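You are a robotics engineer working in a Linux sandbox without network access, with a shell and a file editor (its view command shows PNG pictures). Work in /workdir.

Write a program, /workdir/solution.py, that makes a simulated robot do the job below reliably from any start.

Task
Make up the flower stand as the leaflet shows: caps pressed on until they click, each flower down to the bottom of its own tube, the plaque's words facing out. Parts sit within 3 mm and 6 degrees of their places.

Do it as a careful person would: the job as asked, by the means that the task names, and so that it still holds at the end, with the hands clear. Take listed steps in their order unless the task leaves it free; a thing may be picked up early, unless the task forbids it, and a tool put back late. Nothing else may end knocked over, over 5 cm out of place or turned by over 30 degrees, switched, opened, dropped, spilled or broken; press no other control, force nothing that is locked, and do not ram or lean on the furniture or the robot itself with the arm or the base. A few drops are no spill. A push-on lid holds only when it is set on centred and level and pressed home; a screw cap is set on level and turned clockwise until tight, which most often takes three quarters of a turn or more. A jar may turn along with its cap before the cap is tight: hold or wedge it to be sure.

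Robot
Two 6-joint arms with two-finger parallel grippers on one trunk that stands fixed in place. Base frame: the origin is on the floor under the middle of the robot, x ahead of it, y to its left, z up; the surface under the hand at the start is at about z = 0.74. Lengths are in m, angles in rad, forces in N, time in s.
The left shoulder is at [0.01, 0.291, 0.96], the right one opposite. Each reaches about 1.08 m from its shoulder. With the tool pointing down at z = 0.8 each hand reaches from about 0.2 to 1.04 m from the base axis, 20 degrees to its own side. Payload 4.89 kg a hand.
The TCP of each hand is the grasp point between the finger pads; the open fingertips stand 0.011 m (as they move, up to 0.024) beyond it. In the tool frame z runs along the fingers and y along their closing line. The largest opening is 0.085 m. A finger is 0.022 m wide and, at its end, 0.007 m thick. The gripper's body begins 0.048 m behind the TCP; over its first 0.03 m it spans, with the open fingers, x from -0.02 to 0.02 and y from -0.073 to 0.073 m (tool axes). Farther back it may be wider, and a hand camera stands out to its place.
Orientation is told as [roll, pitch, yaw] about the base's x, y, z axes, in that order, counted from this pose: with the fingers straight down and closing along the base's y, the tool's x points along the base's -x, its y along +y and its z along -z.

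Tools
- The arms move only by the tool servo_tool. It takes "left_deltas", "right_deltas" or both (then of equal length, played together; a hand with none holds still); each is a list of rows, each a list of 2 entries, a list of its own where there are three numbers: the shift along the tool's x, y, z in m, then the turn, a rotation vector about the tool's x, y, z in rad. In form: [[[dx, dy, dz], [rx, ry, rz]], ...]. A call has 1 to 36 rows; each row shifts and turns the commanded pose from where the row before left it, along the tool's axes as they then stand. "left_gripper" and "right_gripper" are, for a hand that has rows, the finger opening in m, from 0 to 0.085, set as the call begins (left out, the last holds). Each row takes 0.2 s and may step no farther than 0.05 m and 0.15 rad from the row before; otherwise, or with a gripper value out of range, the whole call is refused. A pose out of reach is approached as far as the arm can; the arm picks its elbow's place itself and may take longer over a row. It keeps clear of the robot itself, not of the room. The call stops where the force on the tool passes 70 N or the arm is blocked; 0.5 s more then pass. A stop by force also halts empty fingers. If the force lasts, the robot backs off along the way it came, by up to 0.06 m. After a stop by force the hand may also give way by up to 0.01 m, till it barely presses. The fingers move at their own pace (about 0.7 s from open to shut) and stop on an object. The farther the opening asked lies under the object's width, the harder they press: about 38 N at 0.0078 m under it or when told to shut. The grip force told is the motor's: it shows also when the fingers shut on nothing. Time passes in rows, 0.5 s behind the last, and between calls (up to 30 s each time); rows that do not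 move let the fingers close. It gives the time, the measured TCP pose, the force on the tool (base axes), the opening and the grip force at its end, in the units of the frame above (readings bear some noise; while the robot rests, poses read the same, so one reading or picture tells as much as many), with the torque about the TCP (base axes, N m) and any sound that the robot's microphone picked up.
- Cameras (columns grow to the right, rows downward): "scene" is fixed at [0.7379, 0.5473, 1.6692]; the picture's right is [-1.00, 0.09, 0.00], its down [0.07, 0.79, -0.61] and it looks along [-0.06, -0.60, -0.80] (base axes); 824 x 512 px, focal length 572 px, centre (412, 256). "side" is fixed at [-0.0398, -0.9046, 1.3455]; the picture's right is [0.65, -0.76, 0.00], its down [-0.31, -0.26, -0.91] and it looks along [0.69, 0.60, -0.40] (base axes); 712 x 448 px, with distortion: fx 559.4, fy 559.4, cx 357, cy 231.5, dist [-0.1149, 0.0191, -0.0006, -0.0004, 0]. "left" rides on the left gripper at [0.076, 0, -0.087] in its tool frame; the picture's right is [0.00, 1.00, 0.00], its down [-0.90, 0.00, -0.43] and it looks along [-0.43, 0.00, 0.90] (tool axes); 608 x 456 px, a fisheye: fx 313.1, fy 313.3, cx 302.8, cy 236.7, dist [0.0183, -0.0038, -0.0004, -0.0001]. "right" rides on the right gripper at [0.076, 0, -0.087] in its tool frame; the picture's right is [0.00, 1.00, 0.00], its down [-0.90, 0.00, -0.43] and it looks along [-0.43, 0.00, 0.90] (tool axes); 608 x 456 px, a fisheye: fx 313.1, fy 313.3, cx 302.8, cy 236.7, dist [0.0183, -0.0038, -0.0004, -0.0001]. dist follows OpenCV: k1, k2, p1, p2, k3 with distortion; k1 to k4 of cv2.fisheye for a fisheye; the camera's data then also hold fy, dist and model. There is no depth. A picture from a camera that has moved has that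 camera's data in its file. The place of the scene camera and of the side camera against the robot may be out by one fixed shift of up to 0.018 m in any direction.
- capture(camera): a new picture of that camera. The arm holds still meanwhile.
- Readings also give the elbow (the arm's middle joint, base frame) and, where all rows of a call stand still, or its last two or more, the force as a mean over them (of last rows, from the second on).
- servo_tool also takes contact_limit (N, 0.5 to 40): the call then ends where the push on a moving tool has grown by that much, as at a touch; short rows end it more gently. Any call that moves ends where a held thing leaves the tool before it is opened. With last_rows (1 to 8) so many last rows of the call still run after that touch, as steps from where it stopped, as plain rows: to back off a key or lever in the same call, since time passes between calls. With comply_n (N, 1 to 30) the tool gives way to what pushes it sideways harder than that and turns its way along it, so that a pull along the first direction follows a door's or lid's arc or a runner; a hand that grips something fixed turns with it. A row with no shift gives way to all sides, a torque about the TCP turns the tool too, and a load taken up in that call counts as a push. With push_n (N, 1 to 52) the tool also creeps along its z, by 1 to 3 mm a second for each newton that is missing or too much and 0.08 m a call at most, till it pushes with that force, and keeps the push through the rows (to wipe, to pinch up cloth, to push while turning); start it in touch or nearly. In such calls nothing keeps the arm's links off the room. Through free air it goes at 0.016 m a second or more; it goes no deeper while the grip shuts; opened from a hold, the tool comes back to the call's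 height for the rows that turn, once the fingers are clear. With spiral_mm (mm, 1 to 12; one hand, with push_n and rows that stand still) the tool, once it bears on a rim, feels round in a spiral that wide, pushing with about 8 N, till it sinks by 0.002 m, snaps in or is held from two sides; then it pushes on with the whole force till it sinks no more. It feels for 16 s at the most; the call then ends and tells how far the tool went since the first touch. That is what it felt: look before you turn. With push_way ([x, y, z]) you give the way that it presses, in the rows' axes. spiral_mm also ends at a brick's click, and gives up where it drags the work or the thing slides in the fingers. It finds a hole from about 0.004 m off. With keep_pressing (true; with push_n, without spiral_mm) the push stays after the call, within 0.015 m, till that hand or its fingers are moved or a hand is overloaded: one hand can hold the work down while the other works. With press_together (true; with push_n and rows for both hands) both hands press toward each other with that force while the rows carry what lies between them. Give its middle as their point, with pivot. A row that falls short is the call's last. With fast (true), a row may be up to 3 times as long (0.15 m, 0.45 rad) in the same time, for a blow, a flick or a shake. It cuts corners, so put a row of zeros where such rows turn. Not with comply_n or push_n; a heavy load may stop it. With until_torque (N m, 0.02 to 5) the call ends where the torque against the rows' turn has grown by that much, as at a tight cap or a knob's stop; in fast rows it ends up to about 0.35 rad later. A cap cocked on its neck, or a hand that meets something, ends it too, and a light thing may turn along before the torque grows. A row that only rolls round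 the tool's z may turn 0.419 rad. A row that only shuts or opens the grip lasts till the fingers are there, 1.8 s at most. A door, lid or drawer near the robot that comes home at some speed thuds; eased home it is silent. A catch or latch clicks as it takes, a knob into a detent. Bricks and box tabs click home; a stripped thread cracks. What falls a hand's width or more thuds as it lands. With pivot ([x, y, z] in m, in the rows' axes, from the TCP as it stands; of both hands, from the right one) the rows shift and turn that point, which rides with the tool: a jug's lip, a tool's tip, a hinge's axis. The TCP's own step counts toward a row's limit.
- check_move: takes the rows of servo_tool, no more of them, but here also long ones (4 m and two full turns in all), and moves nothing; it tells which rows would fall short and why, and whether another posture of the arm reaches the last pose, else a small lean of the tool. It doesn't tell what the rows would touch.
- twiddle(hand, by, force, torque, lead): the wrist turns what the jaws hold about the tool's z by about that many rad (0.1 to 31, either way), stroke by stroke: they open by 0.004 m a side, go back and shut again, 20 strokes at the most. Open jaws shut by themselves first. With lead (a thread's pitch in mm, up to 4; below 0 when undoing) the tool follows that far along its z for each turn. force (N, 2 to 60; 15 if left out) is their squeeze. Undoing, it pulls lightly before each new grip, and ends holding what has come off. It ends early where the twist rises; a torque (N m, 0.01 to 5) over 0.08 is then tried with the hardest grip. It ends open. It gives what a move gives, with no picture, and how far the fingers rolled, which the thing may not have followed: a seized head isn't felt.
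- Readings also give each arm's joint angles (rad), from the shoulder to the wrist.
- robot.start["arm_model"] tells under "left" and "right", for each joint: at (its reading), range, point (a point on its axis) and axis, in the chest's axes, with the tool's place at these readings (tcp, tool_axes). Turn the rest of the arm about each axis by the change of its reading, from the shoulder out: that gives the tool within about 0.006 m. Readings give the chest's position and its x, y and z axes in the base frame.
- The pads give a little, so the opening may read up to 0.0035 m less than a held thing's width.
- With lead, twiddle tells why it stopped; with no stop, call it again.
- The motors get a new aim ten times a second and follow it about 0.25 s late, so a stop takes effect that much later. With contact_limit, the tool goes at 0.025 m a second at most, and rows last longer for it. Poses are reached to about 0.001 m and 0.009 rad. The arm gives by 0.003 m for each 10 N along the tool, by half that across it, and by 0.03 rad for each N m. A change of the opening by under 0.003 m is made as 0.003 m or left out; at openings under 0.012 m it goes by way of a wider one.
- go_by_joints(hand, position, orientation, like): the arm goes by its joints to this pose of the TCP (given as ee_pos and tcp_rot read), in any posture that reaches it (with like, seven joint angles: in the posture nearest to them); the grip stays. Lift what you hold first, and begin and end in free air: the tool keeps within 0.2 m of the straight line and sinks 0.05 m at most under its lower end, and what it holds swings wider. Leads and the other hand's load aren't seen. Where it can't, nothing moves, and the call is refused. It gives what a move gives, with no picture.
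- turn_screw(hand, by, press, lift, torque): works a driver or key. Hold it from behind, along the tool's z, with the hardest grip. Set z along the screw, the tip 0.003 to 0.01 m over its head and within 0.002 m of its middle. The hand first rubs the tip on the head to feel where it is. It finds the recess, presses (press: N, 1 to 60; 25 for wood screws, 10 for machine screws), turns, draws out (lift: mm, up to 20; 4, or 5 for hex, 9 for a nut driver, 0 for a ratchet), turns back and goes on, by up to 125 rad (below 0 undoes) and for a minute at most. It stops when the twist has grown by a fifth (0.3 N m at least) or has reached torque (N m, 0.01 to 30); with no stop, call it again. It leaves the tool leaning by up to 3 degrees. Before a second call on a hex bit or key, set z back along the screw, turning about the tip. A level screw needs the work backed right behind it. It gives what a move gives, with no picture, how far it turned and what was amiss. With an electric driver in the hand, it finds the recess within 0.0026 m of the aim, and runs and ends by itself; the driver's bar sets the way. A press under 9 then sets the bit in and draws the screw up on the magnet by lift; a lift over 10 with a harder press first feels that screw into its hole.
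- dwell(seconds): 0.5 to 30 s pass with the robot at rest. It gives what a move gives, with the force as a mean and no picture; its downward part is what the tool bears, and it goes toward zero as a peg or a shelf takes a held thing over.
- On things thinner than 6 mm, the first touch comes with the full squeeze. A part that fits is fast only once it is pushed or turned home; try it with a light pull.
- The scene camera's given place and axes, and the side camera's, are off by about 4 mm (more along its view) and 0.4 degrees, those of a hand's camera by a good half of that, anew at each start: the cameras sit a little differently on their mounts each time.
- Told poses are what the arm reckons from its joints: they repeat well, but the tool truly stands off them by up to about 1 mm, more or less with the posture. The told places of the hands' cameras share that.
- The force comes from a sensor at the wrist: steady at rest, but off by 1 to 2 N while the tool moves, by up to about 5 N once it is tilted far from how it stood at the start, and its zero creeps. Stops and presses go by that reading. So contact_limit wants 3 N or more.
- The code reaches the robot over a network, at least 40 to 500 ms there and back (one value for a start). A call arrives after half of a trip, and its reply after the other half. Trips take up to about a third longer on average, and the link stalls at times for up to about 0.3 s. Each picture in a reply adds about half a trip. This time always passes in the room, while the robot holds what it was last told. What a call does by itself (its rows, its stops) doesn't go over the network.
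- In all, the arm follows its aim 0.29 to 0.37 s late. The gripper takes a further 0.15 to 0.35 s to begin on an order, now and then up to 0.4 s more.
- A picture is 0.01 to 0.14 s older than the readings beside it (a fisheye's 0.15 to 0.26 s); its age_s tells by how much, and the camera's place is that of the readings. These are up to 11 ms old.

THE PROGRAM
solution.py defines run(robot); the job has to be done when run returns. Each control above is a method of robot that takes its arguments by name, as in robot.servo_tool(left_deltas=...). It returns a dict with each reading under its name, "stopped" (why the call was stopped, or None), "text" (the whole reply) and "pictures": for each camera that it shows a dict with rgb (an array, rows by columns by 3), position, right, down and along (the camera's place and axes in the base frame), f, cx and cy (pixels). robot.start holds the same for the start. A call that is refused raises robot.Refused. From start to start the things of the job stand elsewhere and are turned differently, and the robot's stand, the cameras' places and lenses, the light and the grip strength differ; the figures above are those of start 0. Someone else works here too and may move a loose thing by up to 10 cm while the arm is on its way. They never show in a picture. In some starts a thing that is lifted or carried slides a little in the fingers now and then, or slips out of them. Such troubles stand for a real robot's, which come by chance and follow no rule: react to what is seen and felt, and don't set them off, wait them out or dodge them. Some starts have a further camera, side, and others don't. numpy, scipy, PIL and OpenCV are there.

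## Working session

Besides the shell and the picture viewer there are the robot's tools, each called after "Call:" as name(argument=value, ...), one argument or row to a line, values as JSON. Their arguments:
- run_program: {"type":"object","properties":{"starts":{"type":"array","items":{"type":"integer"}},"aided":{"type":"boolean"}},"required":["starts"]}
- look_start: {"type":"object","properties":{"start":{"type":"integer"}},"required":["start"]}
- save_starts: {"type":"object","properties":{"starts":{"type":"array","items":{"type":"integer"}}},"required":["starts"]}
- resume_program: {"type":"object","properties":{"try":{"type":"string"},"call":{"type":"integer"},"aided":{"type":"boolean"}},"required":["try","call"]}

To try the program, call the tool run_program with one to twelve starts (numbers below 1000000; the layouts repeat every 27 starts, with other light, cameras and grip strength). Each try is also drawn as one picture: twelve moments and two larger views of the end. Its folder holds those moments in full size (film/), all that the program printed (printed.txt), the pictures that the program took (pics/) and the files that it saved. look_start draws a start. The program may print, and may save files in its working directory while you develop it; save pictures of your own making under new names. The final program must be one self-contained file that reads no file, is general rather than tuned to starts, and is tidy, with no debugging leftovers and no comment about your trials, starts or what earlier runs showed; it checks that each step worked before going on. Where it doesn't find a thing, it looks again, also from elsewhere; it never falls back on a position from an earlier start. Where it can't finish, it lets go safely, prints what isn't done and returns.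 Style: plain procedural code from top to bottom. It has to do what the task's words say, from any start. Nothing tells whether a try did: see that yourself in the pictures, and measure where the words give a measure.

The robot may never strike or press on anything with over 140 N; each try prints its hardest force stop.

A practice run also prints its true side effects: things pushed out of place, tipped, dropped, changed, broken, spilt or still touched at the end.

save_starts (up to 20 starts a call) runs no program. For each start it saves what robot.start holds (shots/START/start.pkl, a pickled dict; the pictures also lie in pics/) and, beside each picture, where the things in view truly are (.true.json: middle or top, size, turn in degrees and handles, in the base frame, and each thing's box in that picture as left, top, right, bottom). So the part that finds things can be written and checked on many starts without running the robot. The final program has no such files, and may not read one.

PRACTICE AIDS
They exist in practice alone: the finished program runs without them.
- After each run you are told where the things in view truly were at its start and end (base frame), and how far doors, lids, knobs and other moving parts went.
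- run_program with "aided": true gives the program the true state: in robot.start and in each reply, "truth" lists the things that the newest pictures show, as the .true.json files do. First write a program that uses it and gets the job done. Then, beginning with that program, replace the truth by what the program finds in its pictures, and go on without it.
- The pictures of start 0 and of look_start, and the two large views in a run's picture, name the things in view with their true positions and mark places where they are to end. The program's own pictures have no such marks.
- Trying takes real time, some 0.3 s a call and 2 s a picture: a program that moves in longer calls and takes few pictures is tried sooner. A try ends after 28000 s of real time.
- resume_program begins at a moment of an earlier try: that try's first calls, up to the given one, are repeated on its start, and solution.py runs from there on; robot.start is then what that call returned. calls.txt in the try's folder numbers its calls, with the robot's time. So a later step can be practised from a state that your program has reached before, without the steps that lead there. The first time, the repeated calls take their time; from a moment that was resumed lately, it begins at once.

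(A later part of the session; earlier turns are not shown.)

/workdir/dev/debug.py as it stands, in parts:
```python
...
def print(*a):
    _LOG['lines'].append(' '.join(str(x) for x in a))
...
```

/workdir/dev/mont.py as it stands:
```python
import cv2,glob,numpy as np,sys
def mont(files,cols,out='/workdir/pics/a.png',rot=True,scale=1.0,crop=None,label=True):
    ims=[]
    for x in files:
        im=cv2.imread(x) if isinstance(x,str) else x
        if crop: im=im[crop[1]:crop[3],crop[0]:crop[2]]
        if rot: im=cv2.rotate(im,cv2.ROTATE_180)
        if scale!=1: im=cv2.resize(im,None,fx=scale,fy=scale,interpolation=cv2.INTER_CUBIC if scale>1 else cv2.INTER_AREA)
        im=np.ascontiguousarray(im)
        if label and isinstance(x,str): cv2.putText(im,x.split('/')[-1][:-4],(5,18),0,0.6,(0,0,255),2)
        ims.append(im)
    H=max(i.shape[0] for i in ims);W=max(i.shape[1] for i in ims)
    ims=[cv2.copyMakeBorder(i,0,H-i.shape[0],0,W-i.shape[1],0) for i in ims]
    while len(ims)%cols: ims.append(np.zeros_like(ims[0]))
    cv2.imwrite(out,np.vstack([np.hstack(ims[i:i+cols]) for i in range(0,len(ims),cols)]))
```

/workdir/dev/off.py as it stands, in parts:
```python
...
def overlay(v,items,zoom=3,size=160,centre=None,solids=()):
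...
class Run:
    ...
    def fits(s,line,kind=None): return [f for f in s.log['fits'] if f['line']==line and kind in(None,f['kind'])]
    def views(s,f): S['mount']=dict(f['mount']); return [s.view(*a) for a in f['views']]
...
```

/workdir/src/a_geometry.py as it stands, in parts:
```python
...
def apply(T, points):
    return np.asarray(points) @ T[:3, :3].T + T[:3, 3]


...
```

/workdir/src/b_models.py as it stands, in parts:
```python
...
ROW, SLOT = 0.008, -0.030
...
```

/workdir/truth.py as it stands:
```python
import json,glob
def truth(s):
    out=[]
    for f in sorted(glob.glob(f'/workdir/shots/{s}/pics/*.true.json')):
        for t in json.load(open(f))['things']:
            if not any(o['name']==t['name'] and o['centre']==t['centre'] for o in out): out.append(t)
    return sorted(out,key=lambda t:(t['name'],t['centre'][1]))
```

```bash
cd /workdir; cat src/e_motion.py; cat dev/debug.py dev/off.py dev/build.sh
```

```text
# ------------------------------------------------------------------ moving

def reading(hand, name):
    return S['reading'][hand + '_' + name]


def measured(hand):
    T = shift(*reading(hand, 'ee_pos'))
    T[:3, :3] = Rotation.from_euler('xyz', reading(hand, 'tcp_rot')).as_matrix()
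    return T @ DOWNWARD


def opening(hand):
    return min(WIDE, max(0.0, reading(hand, 'gripper_width')))


def steps(A, B, step=0.045, turning=0.13):
    D = inv(A) @ B
    move = np.r_[D[:3, 3], rotvec(D)]
    count = max(1, math.ceil(max(norm(move[:3]) / step, norm(move[3:]) / turning) - 1e-6))
    return [A @ small(move * k / count) for k in range(1, count + 1)]


def sweep(hand, A, B):
    """Poses from A to B that turn the wrist the way round that stays within its range."""
    first, last = arm_solution(hand, A)[0][5], arm_solution(hand, B)[0][5]
    distance, lean = norm(B[:3, 3] - A[:3, 3]), rotvec(swing(A[:3, 2], B[:3, 2]))
    count = max(1, math.ceil(max(distance / 0.04, (norm(lean) + abs(last - first) + 2.5 * distance) / 0.14)))
    path = [A]
    for share in np.arange(1, count + 1) / count:
        T = placed(turn(*lean * share) @ A, A[:3, 3] + (B[:3, 3] - A[:3, 3]) * share)
        T = T @ turn(z=wrap(first + (last - first) * share - arm_solution(hand, T)[0][5]))
        path += steps(path[-1], T, 0.048, 0.145)
    return path[1:]


def play(paths, grips=None, **options):
    """Moves the hands along their paths. Tells whether a touch that was asked for ended the move."""
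    length = max(len(path) for path in paths.values())
    for first in range(0, length, 36):
        call, before = {}, dict(S['aim'])
        for hand, path in paths.items():
            call[hand + '_deltas'] = []
            for k in range(first, min(first + 36, length)):
                goal = path[min(k, len(path) - 1)]
                D = inv(S['aim'][hand]) @ goal
                call[hand + '_deltas'].append([D[:3, 3].tolist(), rotvec(D).tolist()])
                S['aim'][hand] = goal
            if grips and hand in grips:
                call[hand + '_gripper'] = float(grips[hand])
        try:
            S['reading'] = S['robot'].servo_tool(**call, **options)
        except S['robot'].Refused as refusal:
            S['aim'] = before
            raise Trouble('a move was refused: %s' % refusal)
        stopped = S['reading']['stopped'] or ''
        if 'as much as was asked' in stopped:
            for hand in paths:
                way = unit(S['aim'][hand][:3, 3] - before[hand][:3, 3])
                S['aim'][hand] = shift(*way * (way @ (measured(hand) - before[hand])[:3, 3])) @ before[hand]
            return True
        if stopped:
            S['aim'] = {hand: measured(hand) for hand in HANDS}
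            raise Trouble(stopped.split(';')[0])
        for hand in paths:
            distance, twist = apart(S['aim'][hand], measured(hand))
            if not options and (distance > 0.004 or twist > 0.04):
                S['aim'][hand] = measured(hand)
                raise Trouble('the %s hand fell short of its aim' % hand)
    return False


def straight(hand, T, step=0.045, rest=0):
    play({hand: steps(S['aim'][hand], T, step) + [T] * rest})


def feel(hand, way, limit, step=0.004):
    """Moves by the vector way until the push has grown by limit; tells whether it did."""
    return play({hand: steps(S['aim'][hand], shift(*way) @ S['aim'][hand], step)}, contact_limit=limit)


def set_grip(hand, width):
    play({hand: [S['aim'][hand]]}, {hand: width})


def settle(hand, T, spot, tolerance):
    """Goes to T, and again until the tool's point spot is within tolerance of its place sideways."""
    aim, path = T, steps(S['aim'][hand], T, 0.02)
    for _ in range(7):
        play({hand: path + [aim]})
        miss = (apply(T, spot) - apply(measured(hand), spot)) * (1, 1, 0)
        if norm(miss) < tolerance:
            return
        aim = shift(*miss * (0.3 if norm(miss) < 0.0006 else 0.8)) @ aim
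        path = [shift(0.002, 0.002, 0.001) @ aim, aim]


# ------------------------------------------------------------------ keeping clear

def gather_obstacles(leave_out=None):
    """Collects points on all that stands on the table."""
    height = np.logical_and.accumulate(~S['empty'] & (S['seen'] > 1), axis=2).sum(2)
    level = np.arange(CELLS[2])
    skin = (level < height[..., None]) & (level >= ndimage.minimum_filter(height, 3)[..., None] - 1)
    points = [np.argwhere(skin) * CELL + CORNER]
    points += [apply(thing['T'], SHAPES[thing['kind']]['skin']) for thing in S['things'] if thing is not leave_out]
    S['obstacles'] = cKDTree(np.vstack(points))


def solid_gap(T, boxes):
    """The gap between posed boxes and the obstacles, up to 3 cm."""
    low, high = boxes[:, 0].min(0), boxes[:, 1].max(0)
    tree = S['obstacles']
    near = apply(inv(T), tree.data[tree.query_ball_point(apply(T, (low + high) / 2), norm(high - low) / 2 + 0.03)])
    near = near[((near > low - 0.03) & (near < high + 0.03)).all(1)]
    return min(0.03, box_distance(near, boxes).min()) if len(near) else 0.03


def lowest(T, boxes):
    return T[2, 3] + (boxes * T[2, :3]).min(1).sum(1).min()


def robot_solids(hand, T):
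    """The hand at a pose, and what it holds."""
    solids = [(T, hand_boxes(opening(hand)))]
    if S['held'][hand]:
        solids.append((T @ S['held'][hand]['in_hand'], SHAPES[S['held'][hand]['kind']]['boxes']))
    return solids


def arm_gap(hand, T):
    """The gap between the arm's links and the table or the things on it."""
    points = arm_points(hand, T)
    return min(S['obstacles'].query(points, distance_upper_bound=0.12)[0].min(), points[:, 2].min() - TABLE) - 0.075


def arms_gap(hand, T):
    """The gap between this arm at T and the other arm as it stands."""
    other = OTHER[hand]
    mine, theirs = arm_points(hand, T), arm_points(other, S['aim'][other])
    gap = norm(mine[:, None] - theirs).min() - 0.15
    if norm(T[:3, 3] - S['aim'][other][:3, 3]) < 0.55:
        my_solids, their_solids = robot_solids(hand, T), robot_solids(other, S['aim'][other])
        skin = np.vstack([apply(P, box_points(boxes, 0.03)) for P, boxes in their_solids])
        for solids, points, radius in ((my_solids, theirs, 0.07), (their_solids, mine, 0.07), (my_solids, skin, 0.02)):
            gap = min([gap] + [box_distance(apply(inv(P), points), boxes).min() - radius for P, boxes in solids])
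    return gap


def room_gap(hand, T):
    """The gap between the arm at T, with its load, and all else but the other arm."""
    return min([arm_gap(hand, T)] + [min(solid_gap(P, boxes), lowest(P, boxes) - TABLE) for P, boxes in robot_solids(hand, T)])


def raised(hand, T, z):
    """The pose at height z or more, drawn back towards the shoulder as far as the arm's reach needs."""
    T = at_height(T, max(z, T[2, 3]))
    back = unit((np.array([0.06, 0.42 * SIDE[hand], 0.0]) - T[:3, 3]) * (1, 1, 0))
    for _ in range(30):
        if arm_solution(hand, T)[1] > 0.015:
            break
        T = shift(*0.01 * back) @ T
    return T


def route(hand, B):
    """A clear path to B, or None: up, across and down, no higher than need be."""
    A, margin = S['aim'][hand], 0.015
    leaving, arriving = (min(room_gap(hand, T), margin) - 0.003 for T in (A, B))
    close = min(arms_gap(hand, A), arms_gap(hand, B), 0.0) - 0.002
    heights = max(A[2, 3], B[2, 3]) + np.array([0.0, 0.03, 0.06, 0.1, 0.15, 0.2, 0.26])
    for detour, z in itertools.product((0.0, 0.12), [min(A[2, 3], B[2, 3]), *heights[heights < 1.26]]):
        corners = [raised(hand, A, z), raised(hand, B, z)]
        if detour:
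            corners[1:1] = [shift(-detour, detour * SIDE[hand], 0) @ T for T in corners]
        legs = [(steps(A, corners[0], 0.03), leaving)]
        legs += [(sweep(hand, P, Q), margin - 0.003) for P, Q in zip(corners, corners[1:])]
        legs += [(steps(corners[-1], B, 0.03), arriving)]
        if all(ease(hand, T) > -0.1 and room_gap(hand, T) >= least and arms_gap(hand, T) >= close
               for leg, least in legs for T in leg):
            return [T for leg, _ in legs for T in leg]
    return None


def travel(hand, T):
    path = route(hand, T)
    if path is None:
        park(OTHER[hand])
        path = route(hand, T)
    if path is None:
        raise Trouble('no clear way for the %s hand' % hand)
    play({hand: path + [T]})


def park(hand):
    T = tool_pose((0.36, 0.5 * SIDE[hand], 1.07))
    if apart(S['aim'][hand], T)[0] > 0.01:
        path = route(hand, T)
        if path is None:
            raise Trouble('no clear way back for the %s hand' % hand)
        play({hand: path})


# ------------------------------------------------------------------ looking

def look(hand):
    """Takes a picture with a hand's camera."""
    picture = S['robot'].capture(camera=hand)['pictures'][hand]
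    tool = frame(picture['position'], picture['along'], picture['down']) @ inv(MOUNT)
    S['offsets'][hand].append(measured(hand)[:3, 3] - tool[:3, 3])
    tool = shift(*np.mean(S['offsets'][hand], 0)) @ tool
    other = OTHER[hand]
    return make_view(hand, picture, tool, [(tool, hand_boxes(opening(hand))[:-1]), (measured(other), hand_boxes(opening(other)))])


def viewpoint(hand, target, rate, distances):
    """The best clear tool pose that has the target in the free part of the picture. rate(eye) gives an eye's cost."""
    choices = []
    aside = MOUNT @ turn(x=0.15)
    for distance, rise, bearing in itertools.product(distances, (0.55, 0.75, 0.95, 1.15), np.arange(18) * np.pi / 9):
        sight = -np.array([math.cos(rise) * math.cos(bearing), math.cos(rise) * math.sin(bearing), math.sin(rise)])
        eye = target - distance * sight
        cost = rate(eye)
        for roll in np.arange(8) * np.pi / 4:
            T = frame(eye, sight, UP) @ turn(z=roll) @ inv(aside)
            lean = angle(T[:3, 2], -UP)
            if lean < 1.0:
                choices.append((cost + 0.3 * lean ** 2 + 0.03 * apart(T, S['aim'][hand])[1], T))
    for _, T in sorted(choices, key=lambda choice: choice[0]):
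        if ease(hand, T) > 0.3 and arms_gap(hand, T) > 0.005 and room_gap(hand, T) > 0.018:
            path = route(hand, T)
            if path is not None:
                return path + [T]
    return None


# ---- development only
import pickle, traceback, copy, builtins, time as _time
_LOG = dict(views=[], fits=[], lines=[])
_make_view, _fit, _run, _print = make_view, fit, run, builtins.print
def print(*a):
    _LOG['lines'].append(' '.join(str(x) for x in a))
def make_view(hand, picture, tool, solids):
    v = _make_view(hand, picture, tool, solids); v['id'] = len(_LOG['views'])
    _LOG['views'].append(dict(hand=hand, cam={k: x for k, x in picture.items() if k != 'rgb'}, tool=tool, solids=solids, tints=copy.deepcopy(S['tints'][hand][:12])))
    return v
def fit(kind, guess, views, sigma, rough=(), fine=(3, 2, 1.5), solids=()):
    T, s = _fit(kind, guess, views, sigma, rough, fine, solids)
    _LOG['fits'].append(dict(kind=kind, guess=guess, T=T, support=s, views=[(v['id'], v['tool']) for v in views], sigma=sigma, rough=rough, fine=fine, solids=solids, mount=dict(S['mount']), line=len(_LOG['lines'])))
    return T, s
def run(robot):
    t0 = _time.time()
    try:
        _run(robot)
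    except Exception:
        print('CRASH', traceback.format_exc()[-700:])
    _LOG['state'] = {k: S.get(k) for k in ('things', 'held', 'aim', 'mount', 'reading')}
    _LOG['state']['reading'] = {k: v for k, v in S['reading'].items() if k != 'pictures'}
    _LOG['empty'] = np.packbits(S['empty']); _LOG['seen'] = np.packbits(S['seen'] > 1)
    pickle.dump(_LOG, open('log.pkl', 'wb'))
    open('log.txt', 'w').write('\n'.join('%d %s' % x for x in enumerate(_LOG['lines'])) + '\n')
    _print('placed', sum(t['slot'] is not None for t in S['things']), 'cpu', round(_time.process_time()), '|', ' | '.join(l[:300] for l in _LOG['lines'] if l.startswith(('TROUBLE', 'CRASH', 'Not ', 'no click')))[:900])
import sys,glob,pickle,time,json; sys.path.insert(0,'/workdir'); sys.path.insert(0,'/workdir/dev')
for _f in sorted(glob.glob('/workdir/src/*.py')): exec(compile(open(_f).read(),_f,'exec'),globals())
from truth import truth
from mont import mont
np.set_printoptions(suppress=True,precision=2,linewidth=200)
def told(c):
    return frame(c['position'],c['along'],c['down'])
def reset():
    S.clear(); S['mount']={h:np.eye(4) for h in HANDS}; S['tints']={h:[] for h in HANDS}
def logviews(run):
    reset(); LOG,tr=pickle.load(open(run+'/log.pkl','rb'))
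    f=[x for x in sorted(glob.glob(run+'/pics/*.png')) if '/000' not in x]; V=[]
    off={h:np.mean([l['tcp'][:3,3]-(told(l['cam'])@inv(MOUNT))[:3,3] for l in LOG if l['hand']==h],0) for h in HANDS}
    for l,x in zip(LOG,f):
        l['cam']['rgb']=cv2.imread(x)[:,:,::-1].copy(); T=shift(*off[l['hand']])@told(l['cam'])@inv(MOUNT)
        v=make_view(l['hand'],l['cam'],T,[(T,hand_boxes(0.085)[:-1])]); v['tag']=l['tag']; V.append(v)
    return V
def fileview(x,w=0.085):
    c=json.load(open(x[:-4]+'.json')); c['rgb']=cv2.imread(x)[:,:,::-1].copy(); T=told(c)@inv(MOUNT)
    return make_view('left' if 'left' in x else 'right',c,T,[(T,hand_boxes(w)[:-1])])
PAL={'grey':(170,150,150),'table':(200,200,200),'paper':(255,255,255),'slate':(200,120,60),'warm':(60,180,230),'walnut':(20,50,110),'glass':(200,255,150),'rubber':(0,160,0),'stem':(0,255,0),'rose':(0,100,255),'daisy':(255,0,200),'gerbera':(120,0,255),'carnation':(0,220,180)}
def labels(v):
    im=np.zeros_like(v['rgb']); im[colour_mask(v,'usable')>0]=(90,90,90)
    for n,c in PAL.items(): im[colour_mask(v,n)>0]=c
    return im
def bgr(v): return np.ascontiguousarray(v['rgb'][:,:,::-1])
def overlay(v,items,zoom=3,size=160,centre=None,solids=()):
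    im=cv2.resize((255*(bgr(v)/255.)**0.75).astype(np.uint8),None,fx=zoom,fy=zoom,interpolation=cv2.INTER_CUBIC)
    for kind,T in items:
        r=find_edges(v,SHAPES[kind],T,1.5,False,solids)
        if not len(r): continue
        for p,ok in zip(project(v,r[:,:3]),np.abs(r[:,6])<r[:,7]): cv2.circle(im,tuple(((p+.5)*zoom-.5).round().astype(int).tolist()),1,(0,255,255) if ok else (0,0,255),-1)
    if size is None: return im
    c=project(v,np.array(items[0][1][:3,3] if centre is None else centre,float))*zoom
    return cv2.getRectSubPix(im,(int(size*zoom),int(size*zoom)),tuple(map(float,c)))
class Run:
    def __init__(s,run):
        s.run=glob.glob('/workdir/runs/'+run+'*')[0]; s.log=pickle.load(open(s.run+'/log.pkl','rb')); s.cache={}
        s.files=sorted([x for x in glob.glob(s.run+'/pics/*.png') if not x.split('/')[-1].startswith('000_')],key=lambda x:int(x.split('/')[-1].split('_')[0])); reset(); S['mount']=s.log['state']['mount']
    def view(s,i,tool=None):
        if i not in s.cache:
            l=s.log['views'][i]; S['tints'][l['hand']]=list(l['tints'])
            s.cache[i]=make_view(l['hand'],dict(l['cam'],rgb=cv2.imread(s.files[i])[:,:,::-1].copy()),l['tool'],l['solids']); s.cache[i]['id']=i
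        return s.cache[i] if tool is None else dict(s.cache[i],tool=tool)
    def fits(s,line,kind=None): return [f for f in s.log['fits'] if f['line']==line and kind in(None,f['kind'])]
    def views(s,f): S['mount']=dict(f['mount']); return [s.view(*a) for a in f['views']]
    def show(s,f,zoom=2,size=240,key='T',centre=None):
        return [overlay(v,[(f['kind'],f[key])],zoom,size,centre,f['solids']) for v in s.views(f)]
    def state(s):
        S.update(s.log['state']); n=np.prod(CELLS); S['empty']=np.unpackbits(s.log['empty'])[:n].reshape(CELLS)>0; S['seen']=np.unpackbits(s.log['seen'])[:n].reshape(CELLS)*2; gather_obstacles()
cd /workdir; cat src/*.py > solution.py; [ "$1" = final ] || cat dev/debug.py >> solution.py; python -m pyflakes solution.py 2>/dev/null; python -c "import solution" ; rm -rf __pycache__
```

```bash
cd /workdir; cat src/f_task.py
```

```text
# ------------------------------------------------------------------ taking stock

def sweep_table():
    """Pictures of the whole table from both hands."""
    for hand in HANDS:
        if S['things']:
            park(hand)
        set_grip(hand, WIDE)
    spots = [(0.44, 0.47, 0.0), (0.65, 0.49, 0.0), (0.84, 0.48, 0.1), (0.81, 0.17, 0.1), (0.63, 0.16, 0.0), (0.44, 0.16, 0.0)]
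    views = []
    for x, y, lean in spots:
        goals = {hand: tool_pose((x, y * SIDE[hand], 1.07), 0.0, lean) for hand in HANDS}
        play({hand: sweep(hand, S['aim'][hand], T) + [T] for hand, T in goals.items()})
        views += [look(hand) for hand in HANDS]
    return views


def seat(slot):
    kind, place = SLOTS[slot][:2]
    return base_pose() @ shift(*place)


def take_stock(views):
    """Lists the base, the parts on it and the loose parts."""
    fitted = [thing['slot'] for thing in S['things'] if thing['slot'] is not None]
    S['things'] = []
    tally(views)
    for kind in ('base', 'leaflet'):
        T = find(kind, views)
        if T is None:
            raise Trouble('the %s was not found' % kind)
        account_for(kind, T)
    for slot in fitted:
        account_for(SLOTS[slot][0], seat(slot), slot)
    for kind in ('rail', 'post', 'plaque', 'tube', 'cap', *FLOWERS):
        for _ in range(sum(entry[0] == kind and not in_slot(slot) for slot, entry in enumerate(SLOTS))):
            T = find('holder', views) if kind == 'plaque' else None
            if T is not None:
                account_for('block', T)
                T = max((T, T @ turn(z=np.pi)), key=lambda P: words_seen(P, views))
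            else:
                T = find(kind, views)
            if T is not None:
                account_for(kind, T)
    gather_obstacles()


def words_seen(T, views):
    """How plainly the red words show on the plaque's front at this pose."""
    face = apply(T, box_points(np.array([box((0, -0.0015, 0), (0.056, 0, 0.02))]), 0.001))
    best = 0.0
    for view in views:
        sight = camera_pose(view)[:3, 3] - T[:3, 3]
        if -unit(sight) @ T[:3, 1] > 0.3 and shows(view, 'usable', face).all():
            red, green, blue = np.log(sample(view['light'], project(view, face)) + 0.01).T
            best = max(best, np.ptp(np.percentile(red + blue - 2 * green, (30, 95))))
    return best


def calibrate_cameras(views):
    """Looks at the base with each wrist turned three ways, and finds from that how the cameras sit."""
    close = []
    for hand in HANDS:
        park(OTHER[hand])
        for yaw in (-1.6, 0.0, 1.6):
            poses = [tool_pose(base_pose()[:3, 3] + (-back, 0.02 * SIDE[hand], up), yaw)
                     for up in (0.16, 0.2, 0.26) for back in (0.0, 0.04, 0.08)]
            T = next((T for T in poses if ease(hand, T) > 0.2 and room_gap(hand, T) > 0.018), None)
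            if T is not None:
                travel(hand, T)
                close.append(look(hand))
    calibrate(views + close, base_pose())
    return close


# ------------------------------------------------------------------ choosing a hold

def holds(kind):
    """Ways to hold a part: the tool's pose in the part's frame, the width between the fingers, and a cost."""
    if kind in FLOWERS:
        stem = SHAPES[kind]['barrel'][2]
        ways = [(EY, 0.005, stem - back, 0.008, range(50, 80, 5), 3 * back) for back in (0.016, 0.024, 0.034, 0.05)]
    else:
        ways = {'post': [(EX, 0.018, 0.014, 0.012, range(-45, 50, 15), 0.0), (EY, 0.048, 0.012, 0.012, range(-45, 50, 15), 0.15)],
                'plaque': [(EY, 0.003, 0.015, 0.011, range(-30, 40, 10), 0.0)],
                'rail': [(EY, 0.048, 0.0, 0.0045, range(-20, 30, 10), 0.0)],
                'tube': [(EY, 0.025, 0.044, 0.011, range(-45, 50, 15), 0.0)],
                'cap': [(EY, 0.031, 0.0, 0.0055, range(-45, 50, 15), 0.0)]}[kind]
    out = []
    for (closing, width, height, depth, leans, cost), side in itertools.product(ways, (1, -1)):
        for lean in np.radians(leans):
            G = frame(height * UP, -turn(*closing * lean)[:3, 2], side * closing) @ shift(z=depth - fingertip(pinch(kind, width)))
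            palm = hand_boxes(width)[[2, 3, 6, 7, 8, 9, 10]]
            if box_distance(apply(inv(G), SHAPES[kind]['skin']), palm).min() > 0.0015:
                out.append((G, width, cost))
    return out


def pinch(kind, width):
    """The opening at which the fingers come to rest on a part; a cap gives."""
    return 0.018 if kind == 'cap' else width


def over_table(T, kind, width):
    """The pose, raised so far that the closed fingertips just clear the table."""
    return shift(z=max(0.0, TABLE + 0.0015 - lowest(T, hand_boxes(pinch(kind, width))[[0, 4]]))) @ T


def ranked(hand, poses, steepest):
    """The poses that the arm reaches, each with a cost, the cheapest first."""
    out = []
    for T in poses:
        lean = math.acos(max(-1.0, min(1.0, -T[2, 2])))
        comfort = ease(hand, T) if lean < steepest else 0.0
        if comfort > 0.05:
            out.append((lean ** 2 + 0.5 * (1 - comfort) ** 2 + 0.02 * abs(arm_solution(hand, T)[0][5]), T))
    return sorted(out, key=lambda item: item[0])


def clearest(hand, choices, width, spares, rise):
    """The best of the ranked poses once the room round the open fingers counts: cost, pose and opening."""
    best = (np.inf, None, None)
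    for cost, T in choices:
        if cost >= best[0]:
            break
        if ease(hand, shift(z=rise) @ T) <= 0 or arm_gap(hand, T) < 0.002:
            continue
        for spare in spares:
            boxes = hand_boxes(min(WIDE, width + spare))
            gap = min(solid_gap(T, boxes), lowest(T, boxes[8:]) - TABLE - 0.005)
            total = cost + 0.6 * max(0.0, 1 - gap / 0.012) ** 2 + 0.1 * (spare < spares[0])
            if gap > 0.0015 and total < best[0]:
                best = (total, T, min(WIDE, width + spare))
    return best


def plan_move(thing, goals, rise, hands=HANDS):
    """The best hand and hold for taking a thing from where it is to one of the goal poses, or None."""
    kind, alike = thing['kind'], SHAPES[thing['kind']]['alike']
    gather_obstacles(thing)
    options = []
    for hand, (G, width, cost) in itertools.product(hands, holds(kind)):
        picks = [thing['T'] @ F @ G for F in alike]
        picks = [over_table(T, kind, width) for T in picks if T[2, 2] < -0.3]
        picks = ranked(hand, [T for T in picks if box_distance(apply(inv(T) @ thing['T'], SHAPES[kind]['skin']), pads(kind, width)).min() < 0], 1.0)
        puts = ranked(hand, [goal @ F @ G for goal in goals for F in alike], 1.4) if picks else []
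        if puts:
            options.append((cost + picks[0][0] + puts[0][0], cost, hand, G, width, picks, puts))
    best = None
    for bound, cost, hand, G, width, picks, puts in sorted(options, key=lambda option: option[0]):
        if best and bound >= best['cost']:
            break
        pick_cost, pick, wide = clearest(hand, picks, width, (0.024, 0.014), 0.05)
        put_cost, put, _ = clearest(hand, puts, width, (0.012,), rise) if pick is not None else (np.inf, None, None)
        if put is not None and (not best or cost + pick_cost + put_cost < best['cost']):
            best = dict(cost=cost + pick_cost + put_cost, hand=hand, pick=pick, put=put, width=width, opening=wide)
    return best


def pads(kind, width):
    """The space between the pads, short of their rims."""
    tip = fingertip(pinch(kind, width))
    return np.array([[(-0.009, -width / 2 - 0.001, tip - 0.03), (0.009, width / 2 + 0.001, tip - 0.003)]])


def upright(thing):
    """Turns a round thing's frame about its own axis so that its y is level."""
    T = thing['T']
    if SHAPES[thing['kind']]['barrel']:
        thing['T'] = frame(T[:3, 3], T[:3, 2], np.cross(UP, T[:3, 2]) if abs(T[2, 2]) < 0.95 else EY)


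# ------------------------------------------------------------------ picking up

def inspect(hand, thing, pick):
    """Looks at a thing from two places over the pick pose and fits its pose anew."""
    kind, views = thing['kind'], []
    gather_obstacles()
    for sideways in ((0.06, -0.06, 0.04, -0.04), (0.0,)):
        poses = [raised(hand, shift(*pick[:3, 1] * y) @ pick, pick[2, 3] + up) for up in (0.07, 0.1, 0.14) for y in sideways]
        T = next((T for T in poses if ease(hand, T) > 0 and room_gap(hand, T) > 0.012), None)
        if T is not None:
            travel(hand, T)
            views.append(look(hand))
    if not views:
        raise Trouble('no room to look at the %s' % kind)
    others = solids_of([other for other in S['things'] if other is not thing])
    T, support = fit(kind, thing['T'], views, freedom(kind, 0.002, 0.03), () if kind in ('plaque', 'tube') else (10, 5), (4, 2.5, 1.5), others)
    print('  look', kind, round(support, 2), (np.array(apart(T, thing['T'])) * 1000).round(1))
    if support < 0.4 or apart(T, thing['T'])[0] > 0.012:
        raise Trouble('the %s is not where it was seen' % kind)
    thing['T'] = T
    upright(thing)
    for view in views:
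        carve(view, 0.18)


def pick_up(thing, goals, rise):
    """Takes a thing in the way that suits its goal. Gives the plan."""
    kind = thing['kind']
    upright(thing)
    plan = plan_move(thing, goals, rise)
    if plan:
        hand = plan['hand']
        gather_obstacles()
        park(OTHER[hand])
        set_grip(hand, WIDE)
        inspect(hand, thing, plan['pick'])
        plan = plan_move(thing, goals, rise, [hand])
    if not plan:
        raise Trouble('no way to take hold of the %s' % kind)
    print('  plan', hand, round(plan['cost'], 2), plan['pick'][:3, 3].round(3), round(np.degrees(angle(plan['pick'][:3, 2], -UP))), round(np.degrees(angle(plan['put'][:3, 2], -UP))), plan['opening'])
    gather_obstacles()
    set_grip(hand, plan['opening'])
    above = shift(z=0.04) @ plan['pick']
    travel(hand, above)
    settle(hand, above, np.zeros(3), 0.0008)
    if feel(hand, (plan['pick'][2, 3] - measured(hand)[2, 3]) * UP, 5, 0.005):
        straight(hand, shift(z=0.001) @ S['aim'][hand])
        if measured(hand)[2, 3] > plan['pick'][2, 3] + 0.004:
            straight(hand, above)
            raise Trouble('the fingers met something beside the %s' % kind)
    set_grip(hand, 0.0)
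    if not -0.004 < opening(hand) - pinch(kind, plan['width']) < (0.016 if kind == 'cap' else 0.003) or opening(hand) < 0.001:
        set_grip(hand, plan['opening'])
        straight(hand, above)
        raise Trouble('the %s is not in the fingers' % kind)
    in_hand = inv(measured(hand)) @ thing['T']
    in_hand = shift(y=-apply(in_hand, [0, 0, apply(inv(in_hand), [0, 0, 0.012])[2]])[1]) @ in_hand
    S['held'][hand] = dict(kind=kind, in_hand=in_hand, width=plan['width'])
    drop_from_list(thing)
    gather_obstacles()
    straight(hand, shift(z=0.05) @ S['aim'][hand], 0.012)
    return plan


# ------------------------------------------------------------------ fitting a part into its place

# Each place: the part, where its origin ends in the base's frame, and how far it goes in.
SOCKET_DEPTH = 0.012
TUBE_TOP = 0.115 - SOCKET_DEPTH
SLOTS = ([('post', (x, ROW, 0.0257), 0.0148) for x in MORTISES]
         + [('plaque', (0, SLOT, 0.018), 0.008), ('rail', (0, ROW, 0.0574), 0.0148)]
         + [('tube', (x, ROW, TUBE_TOP - 0.0575), 0.0634 + SOCKET_DEPTH) for x in SOCKETS]
         + [('cap', (x, ROW, TUBE_TOP - 0.002), 0.009) for x in SOCKETS]
         + sorted([(name, (x, ROW, 0.002 - SOCKET_DEPTH), 0.118) for name, x in zip(FLOWERS, SOCKETS)],
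                  key=lambda entry: FLOWERS[entry[0]]))


def mate_of(slot):
    """The fitted part that the part for this place goes into, unless that is the base."""
    kind, place = SLOTS[slot][:2]
    wanted = {'tube': 'rail', 'cap': 'tube', **dict.fromkeys(FLOWERS, 'cap')}.get(kind)
    return next((in_slot(k) for k, entry in enumerate(SLOTS) if entry[0] == wanted and entry[1][0] in (place[0], 0)), None)


def leading_end(kind):
    """The middle of the end that goes in first, in the frame of the part as it is to stand."""
    return SHAPES[kind]['boxes'][:, 0, 2].min() * UP


def nearest_alike(kind, goal, T):
    """Of the poses that look like goal, the one nearest to T."""
    if SHAPES[kind]['barrel']:
        return placed(swing(T[:3, 2], goal[:3, 2]) @ T, goal[:3, 3])
    return min((goal @ F for F in SHAPES[kind]['alike']), key=lambda G: apart(G, T)[1])


def registered(view, solids):
    """The view, with its pose set right by what it shows of the base."""
    base = base_pose()
    seen, support = fit('base', base, [view], [0.0015] * 3 + [0.002, 0.002, 0.01], (), (6, 3, 2, 1.5), solids)
    return dict(view, tool=base @ inv(seen) @ view['tool'], support=support, moved=apart(seen, base))


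def post_watcher(hand, target):
    """Brings the other hand's camera to where it sees the held part's end from the side."""
    tool = S['aim'][hand]
    solids = robot_solids(hand, tool)[:1] + solids_of([thing for thing in S['things'] if thing['kind'] != 'base'])
    spots = target + 0.012 * np.array([UP, 2 * UP, UP + tool[:3, 0], UP - tool[:3, 0], 0.3 * UP])
    level = unit(tool[:3, 1] * (1, 1, 0))

    def rate(eye):
        sight = eye - target
        return (3 * norm(sight) + 1.5 * (1 - abs(unit(sight) @ level)) ** 2
                + hidden(eye, spots + 0.028 * unit(sight), solids).mean())

    path = viewpoint(OTHER[hand], target, rate, (0.18, 0.22, 0.27, 0.33))
    if path is None:
        raise Trouble('no place to watch from')
    play({OTHER[hand]: path})


def measure(hand, slot):
    """Looks with both cameras at the held part over its place. Updates how it sits in the hand; gives its goal."""
    held, mate = S['held'][hand], mate_of(slot)
    kind, tool = held['kind'], measured(hand)
    guess = tool @ held['in_hand']
    part = [(guess, SHAPES[kind]['boxes'])]
    standing = [thing for thing in S['things'] if thing['kind'] != 'base']
    views = [registered(look(h), solids_of(standing) + part) for h in (hand, OTHER[hand])]
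    if max(view['support'] for view in views) < 0.45:
        raise Trouble('the base is not where it was')
    goal = seat(slot)
    if mate:
        around = solids_of([thing for thing in standing if thing is not mate]) + part
        mate['T'], s = fit(mate['kind'], mate['T'], views, freedom(mate['kind'], 0.001, 0.01), (), (3, 2, 1.5), around)
        mouth = apply(mate['T'], (0, 0, SHAPES[mate['kind']]['boxes'][0, 1, 2]))
        if kind == 'tube':
            mouth = apply(nearest_alike('rail', mate['T'], base_pose()), (SLOTS[slot][1][0], 0, 0))
        goal = placed(goal, np.r_[mouth[:2], goal[2, 3]])
        print('  mate', round(s, 2), ((mouth - seat(slot)[:3, 3]) * 1000).round(1))
    rough = () if kind in ('plaque', 'tube') else (14, 7)
    T, support = fit(kind, guess, views, freedom(kind, 0.003, 0.05), rough, (5, 3, 2, 1.5), solids_of(standing))
    print('  measure', [(round(v['support'], 2), (np.array(v['moved']) * 1000).round(1).tolist()) for v in views], round(support, 2), (inv(guess) @ T)[:3, 3].round(4) * 1000, rotvec(inv(guess) @ T).round(4) * 1000)
    if support > 0.35:
        held['in_hand'] = inv(tool) @ T
    return nearest_alike(kind, goal, T)


def part_pose(hand):
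    return measured(hand) @ S['held'][hand]['in_hand']


def insert(hand, slot, put):
    """Brings the held part over its place and lowers it home."""
    held = S['held'][hand]
    kind, _, depth = SLOTS[slot]
    travel(hand, shift(z=depth + 0.02) @ put)
    goal = nearest_alike(kind, seat(slot), part_pose(hand))
    end = goal[:3, 3] + leading_end(kind)
    post_watcher(hand, end + depth * UP)
    pecks = [(0, 0), (0, 0)] + [(r * math.cos(a), r * math.sin(a)) for r in (0.0007, 0.0014) for a in np.arange(6) * np.pi / 3 + r * 750]
    for k, (dx, dy) in enumerate(pecks):
        for hover in ((0.012, 0.004) if k == 0 else (0.004,) if k % 4 == 1 else ()):
            straight(hand, shift(z=depth + hover) @ goal @ inv(held['in_hand']), 0.01, 1)
            goal = measure(hand, slot)
        spot = apply(held['in_hand'] @ inv(goal), goal[:3, 3] + leading_end(kind))
        above = shift(dx, dy, depth + 0.003) @ goal @ inv(held['in_hand'])
        settle(hand, above, spot, 0.00025 if kind in ('plaque', 'cap') else 0.0005)
        floor = goal[2, 3] - 0.003
        if kind in FLOWERS:
            floor = max(floor, part_pose(hand)[2, 3] - (lowest(measured(hand), hand_boxes(0.02)[[0, 4]]) - seat(slot)[2, 3] - depth - 0.003))
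        touched = feel(hand, (floor - part_pose(hand)[2, 3]) * UP, 4, 0.003)
        left = part_pose(hand)[2, 3] - goal[2, 3]
        print('  peck', k, touched, round(left * 1000, 1), reading(hand, 'force'), round(opening(hand) * 1000, 1))
        if touched and 0.0022 < left < depth - 0.001:
            touched = feel(hand, (floor - part_pose(hand)[2, 3] - 0.003) * UP, 9, 0.003)
            left = part_pose(hand)[2, 3] - goal[2, 3]
            print('  more', touched, round(left * 1000, 1), reading(hand, 'force'))
        if not touched or left < 0.0025:
            return goal
        straight(hand, at_height(S['aim'][hand], above[2, 3]), 0.01)
    raise Trouble('the %s does not go in' % kind)


def press_home(hand):
    """Presses straight down, harder each time, until a click is heard."""
    start = S['aim'][hand]
    for force in (20, 30, 40):
        feel(hand, -0.025 * UP, force, 0.002)
        heard = 'heard' in S['reading']['text']
        print('  press', force, heard, round(1000 * (measured(hand)[2, 3] - start[2, 3]), 1), reading(hand, 'force'))
        straight(hand, at_height(start, measured(hand)[2, 3] + 0.0003))
        if heard:
            return True
    return False


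def let_go(hand):
    """Opens the fingers a little and draws the hand back."""
    held = S['held'][hand]
    S['held'][hand] = None
    set_grip(hand, min(WIDE, held['width'] + 0.012))
    straight(hand, S['aim'][hand] @ shift(z=-0.045), 0.015, 1)


def check_seated(hand, slot, goal):
    """Looks with both cameras whether the part sits in its place, and enters it in the list."""
    kind = SLOTS[slot][0]
    others = solids_of([thing for thing in S['things'] if thing['kind'] != 'base'])
    views = [registered(look(h), others + [(goal, SHAPES[kind]['boxes'])]) for h in HANDS]
    T, support = fit(kind, goal, views, freedom(kind, 0.002, 0.03), (), (4, 2, 1.5), others + solids_of(loose('base')))
    print('  seated', round(support, 2), ((T - seat(slot))[:3, 3] * 1000).round(1), round(np.degrees(apart(T, goal)[1]), 1))
    account_for(kind, T, slot)
    gather_obstacles()


def fill(slot):
    """Fetches a part and fits it into its place."""
    kind, _, depth = SLOTS[slot]
    if not loose(kind):
        raise Trouble('no loose %s was found' % kind)
    plans = [(plan_move(thing, [seat(slot)], depth + 0.02), thing) for thing in loose(kind)]
    thing = min(plans, key=lambda item: item[0]['cost'] if item[0] else np.inf)[1]
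    plan = pick_up(thing, [seat(slot)], depth + 0.02)
    hand = plan['hand']
    goal = insert(hand, slot, plan['put'])
    if kind == 'cap' and not press_home(hand):
        print('no click')
    let_go(hand)
    check_seated(hand, slot, goal)


def recover():
    for hand in HANDS:
        if S['held'][hand]:
            S['held'][hand] = None
            set_grip(hand, min(WIDE, opening(hand) + 0.012))
    take_stock(sweep_table())


def run(robot):
    S.update(robot=robot, reading=robot.start, things=[], held=dict.fromkeys(HANDS), tints={hand: [] for hand in HANDS},
             offsets={hand: [] for hand in HANDS}, mount={hand: np.eye(4) for hand in HANDS})
    S['aim'] = {hand: measured(hand) for hand in HANDS}
    views = sweep_table()
    take_stock(views)
    take_stock(views + calibrate_cameras(views))
    for slot, (kind, _, _) in enumerate(SLOTS):
        for attempt in range(3):
            print(kind, slot, S['reading']['time'])
            try:
                fill(slot)
                break
            except Trouble as trouble:
                print('TROUBLE', trouble)
                recover()
        else:
            return
    for hand in HANDS:
        park(hand)
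```

```bash
cd /workdir; ls runs/013_start2; cat > /tmp/v.py <<'E'
exec(open('/workdir/dev/off.py').read())
R=Run('013_start2')
ims=[]
for line in (21,28):
    for f in R.fits(line):
        print(line,f['kind'],f['support'],f['T'][:3,3]*1000, np.degrees(Rotation.from_matrix(f['T'][:3,:3]).as_euler('xyz')))
    f=R.fits(line,'plaque')[0]; b=R.fits(line,'base')
    base=b[0]['guess']
    for v in R.views(f):
        ims.append(overlay(v,[('plaque',f['T']),('base',base)],4,150,apply(base,(0,SLOT,0.008)),()))
cv2.imwrite('pics/a.png',np.vstack([np.hstack(ims[:2]),np.hstack(ims[2:])]))
E
python /tmp/v.py; tail -30 runs/013_start2/calls.txt | cut -c1-200
```

```text
calls.txt
film
film.png
log.pkl
log.txt
pics
printed.txt
solution.py
21 base 0.956140350877193 [606.6   53.04 764.3 ] [ -0.     0.   -91.88]
21 base 0.9705882352941176 [607.03  54.13 764.26] [ -0.     0.01 -91.87]
21 plaque 0.8111111111111111 [576.97  52.94 792.37] [  0.08  -0.75 -92.55]
28 base 0.9565217391304348 [606.54  53.37 764.12] [ -0.     0.01 -91.86]
28 base 0.9753694581280788 [607.02  54.04 764.19] [ -0.     0.01 -91.88]
28 plaque 0.8390804597701149 [575.35  54.91 794.46] [ -0.08   0.05 -91.44]
197 341.5 s servo_tool
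198 343.1 s servo_tool
199 344.7 s servo_tool
200 346.1 s servo_tool
201 347.6 s servo_tool
202 349.3 s servo_tool
203 350.4 s servo_tool
204 351.7 s servo_tool
205 353.2 s servo_tool
206 354.6 s servo_tool
207 356.1 s servo_tool
208 357.6 s servo_tool
209 359.2 s servo_tool
210 360.7 s servo_tool
211 362.1 s servo_tool
212 363.2 s servo_tool
213 364.5 s servo_tool
214 366.0 s servo_tool
215 367.5 s servo_tool
216 369.0 s servo_tool
217 370.1 s servo_tool
218 371.4 s servo_tool
219 371.6 s capture
220 372.2 s capture
221 373.8 s servo_tool
222 375.3 s servo_tool
223 376.8 s servo_tool
224 377.9 s servo_tool
225 379.4 s servo_tool
226 384.0 s servo_tool
```

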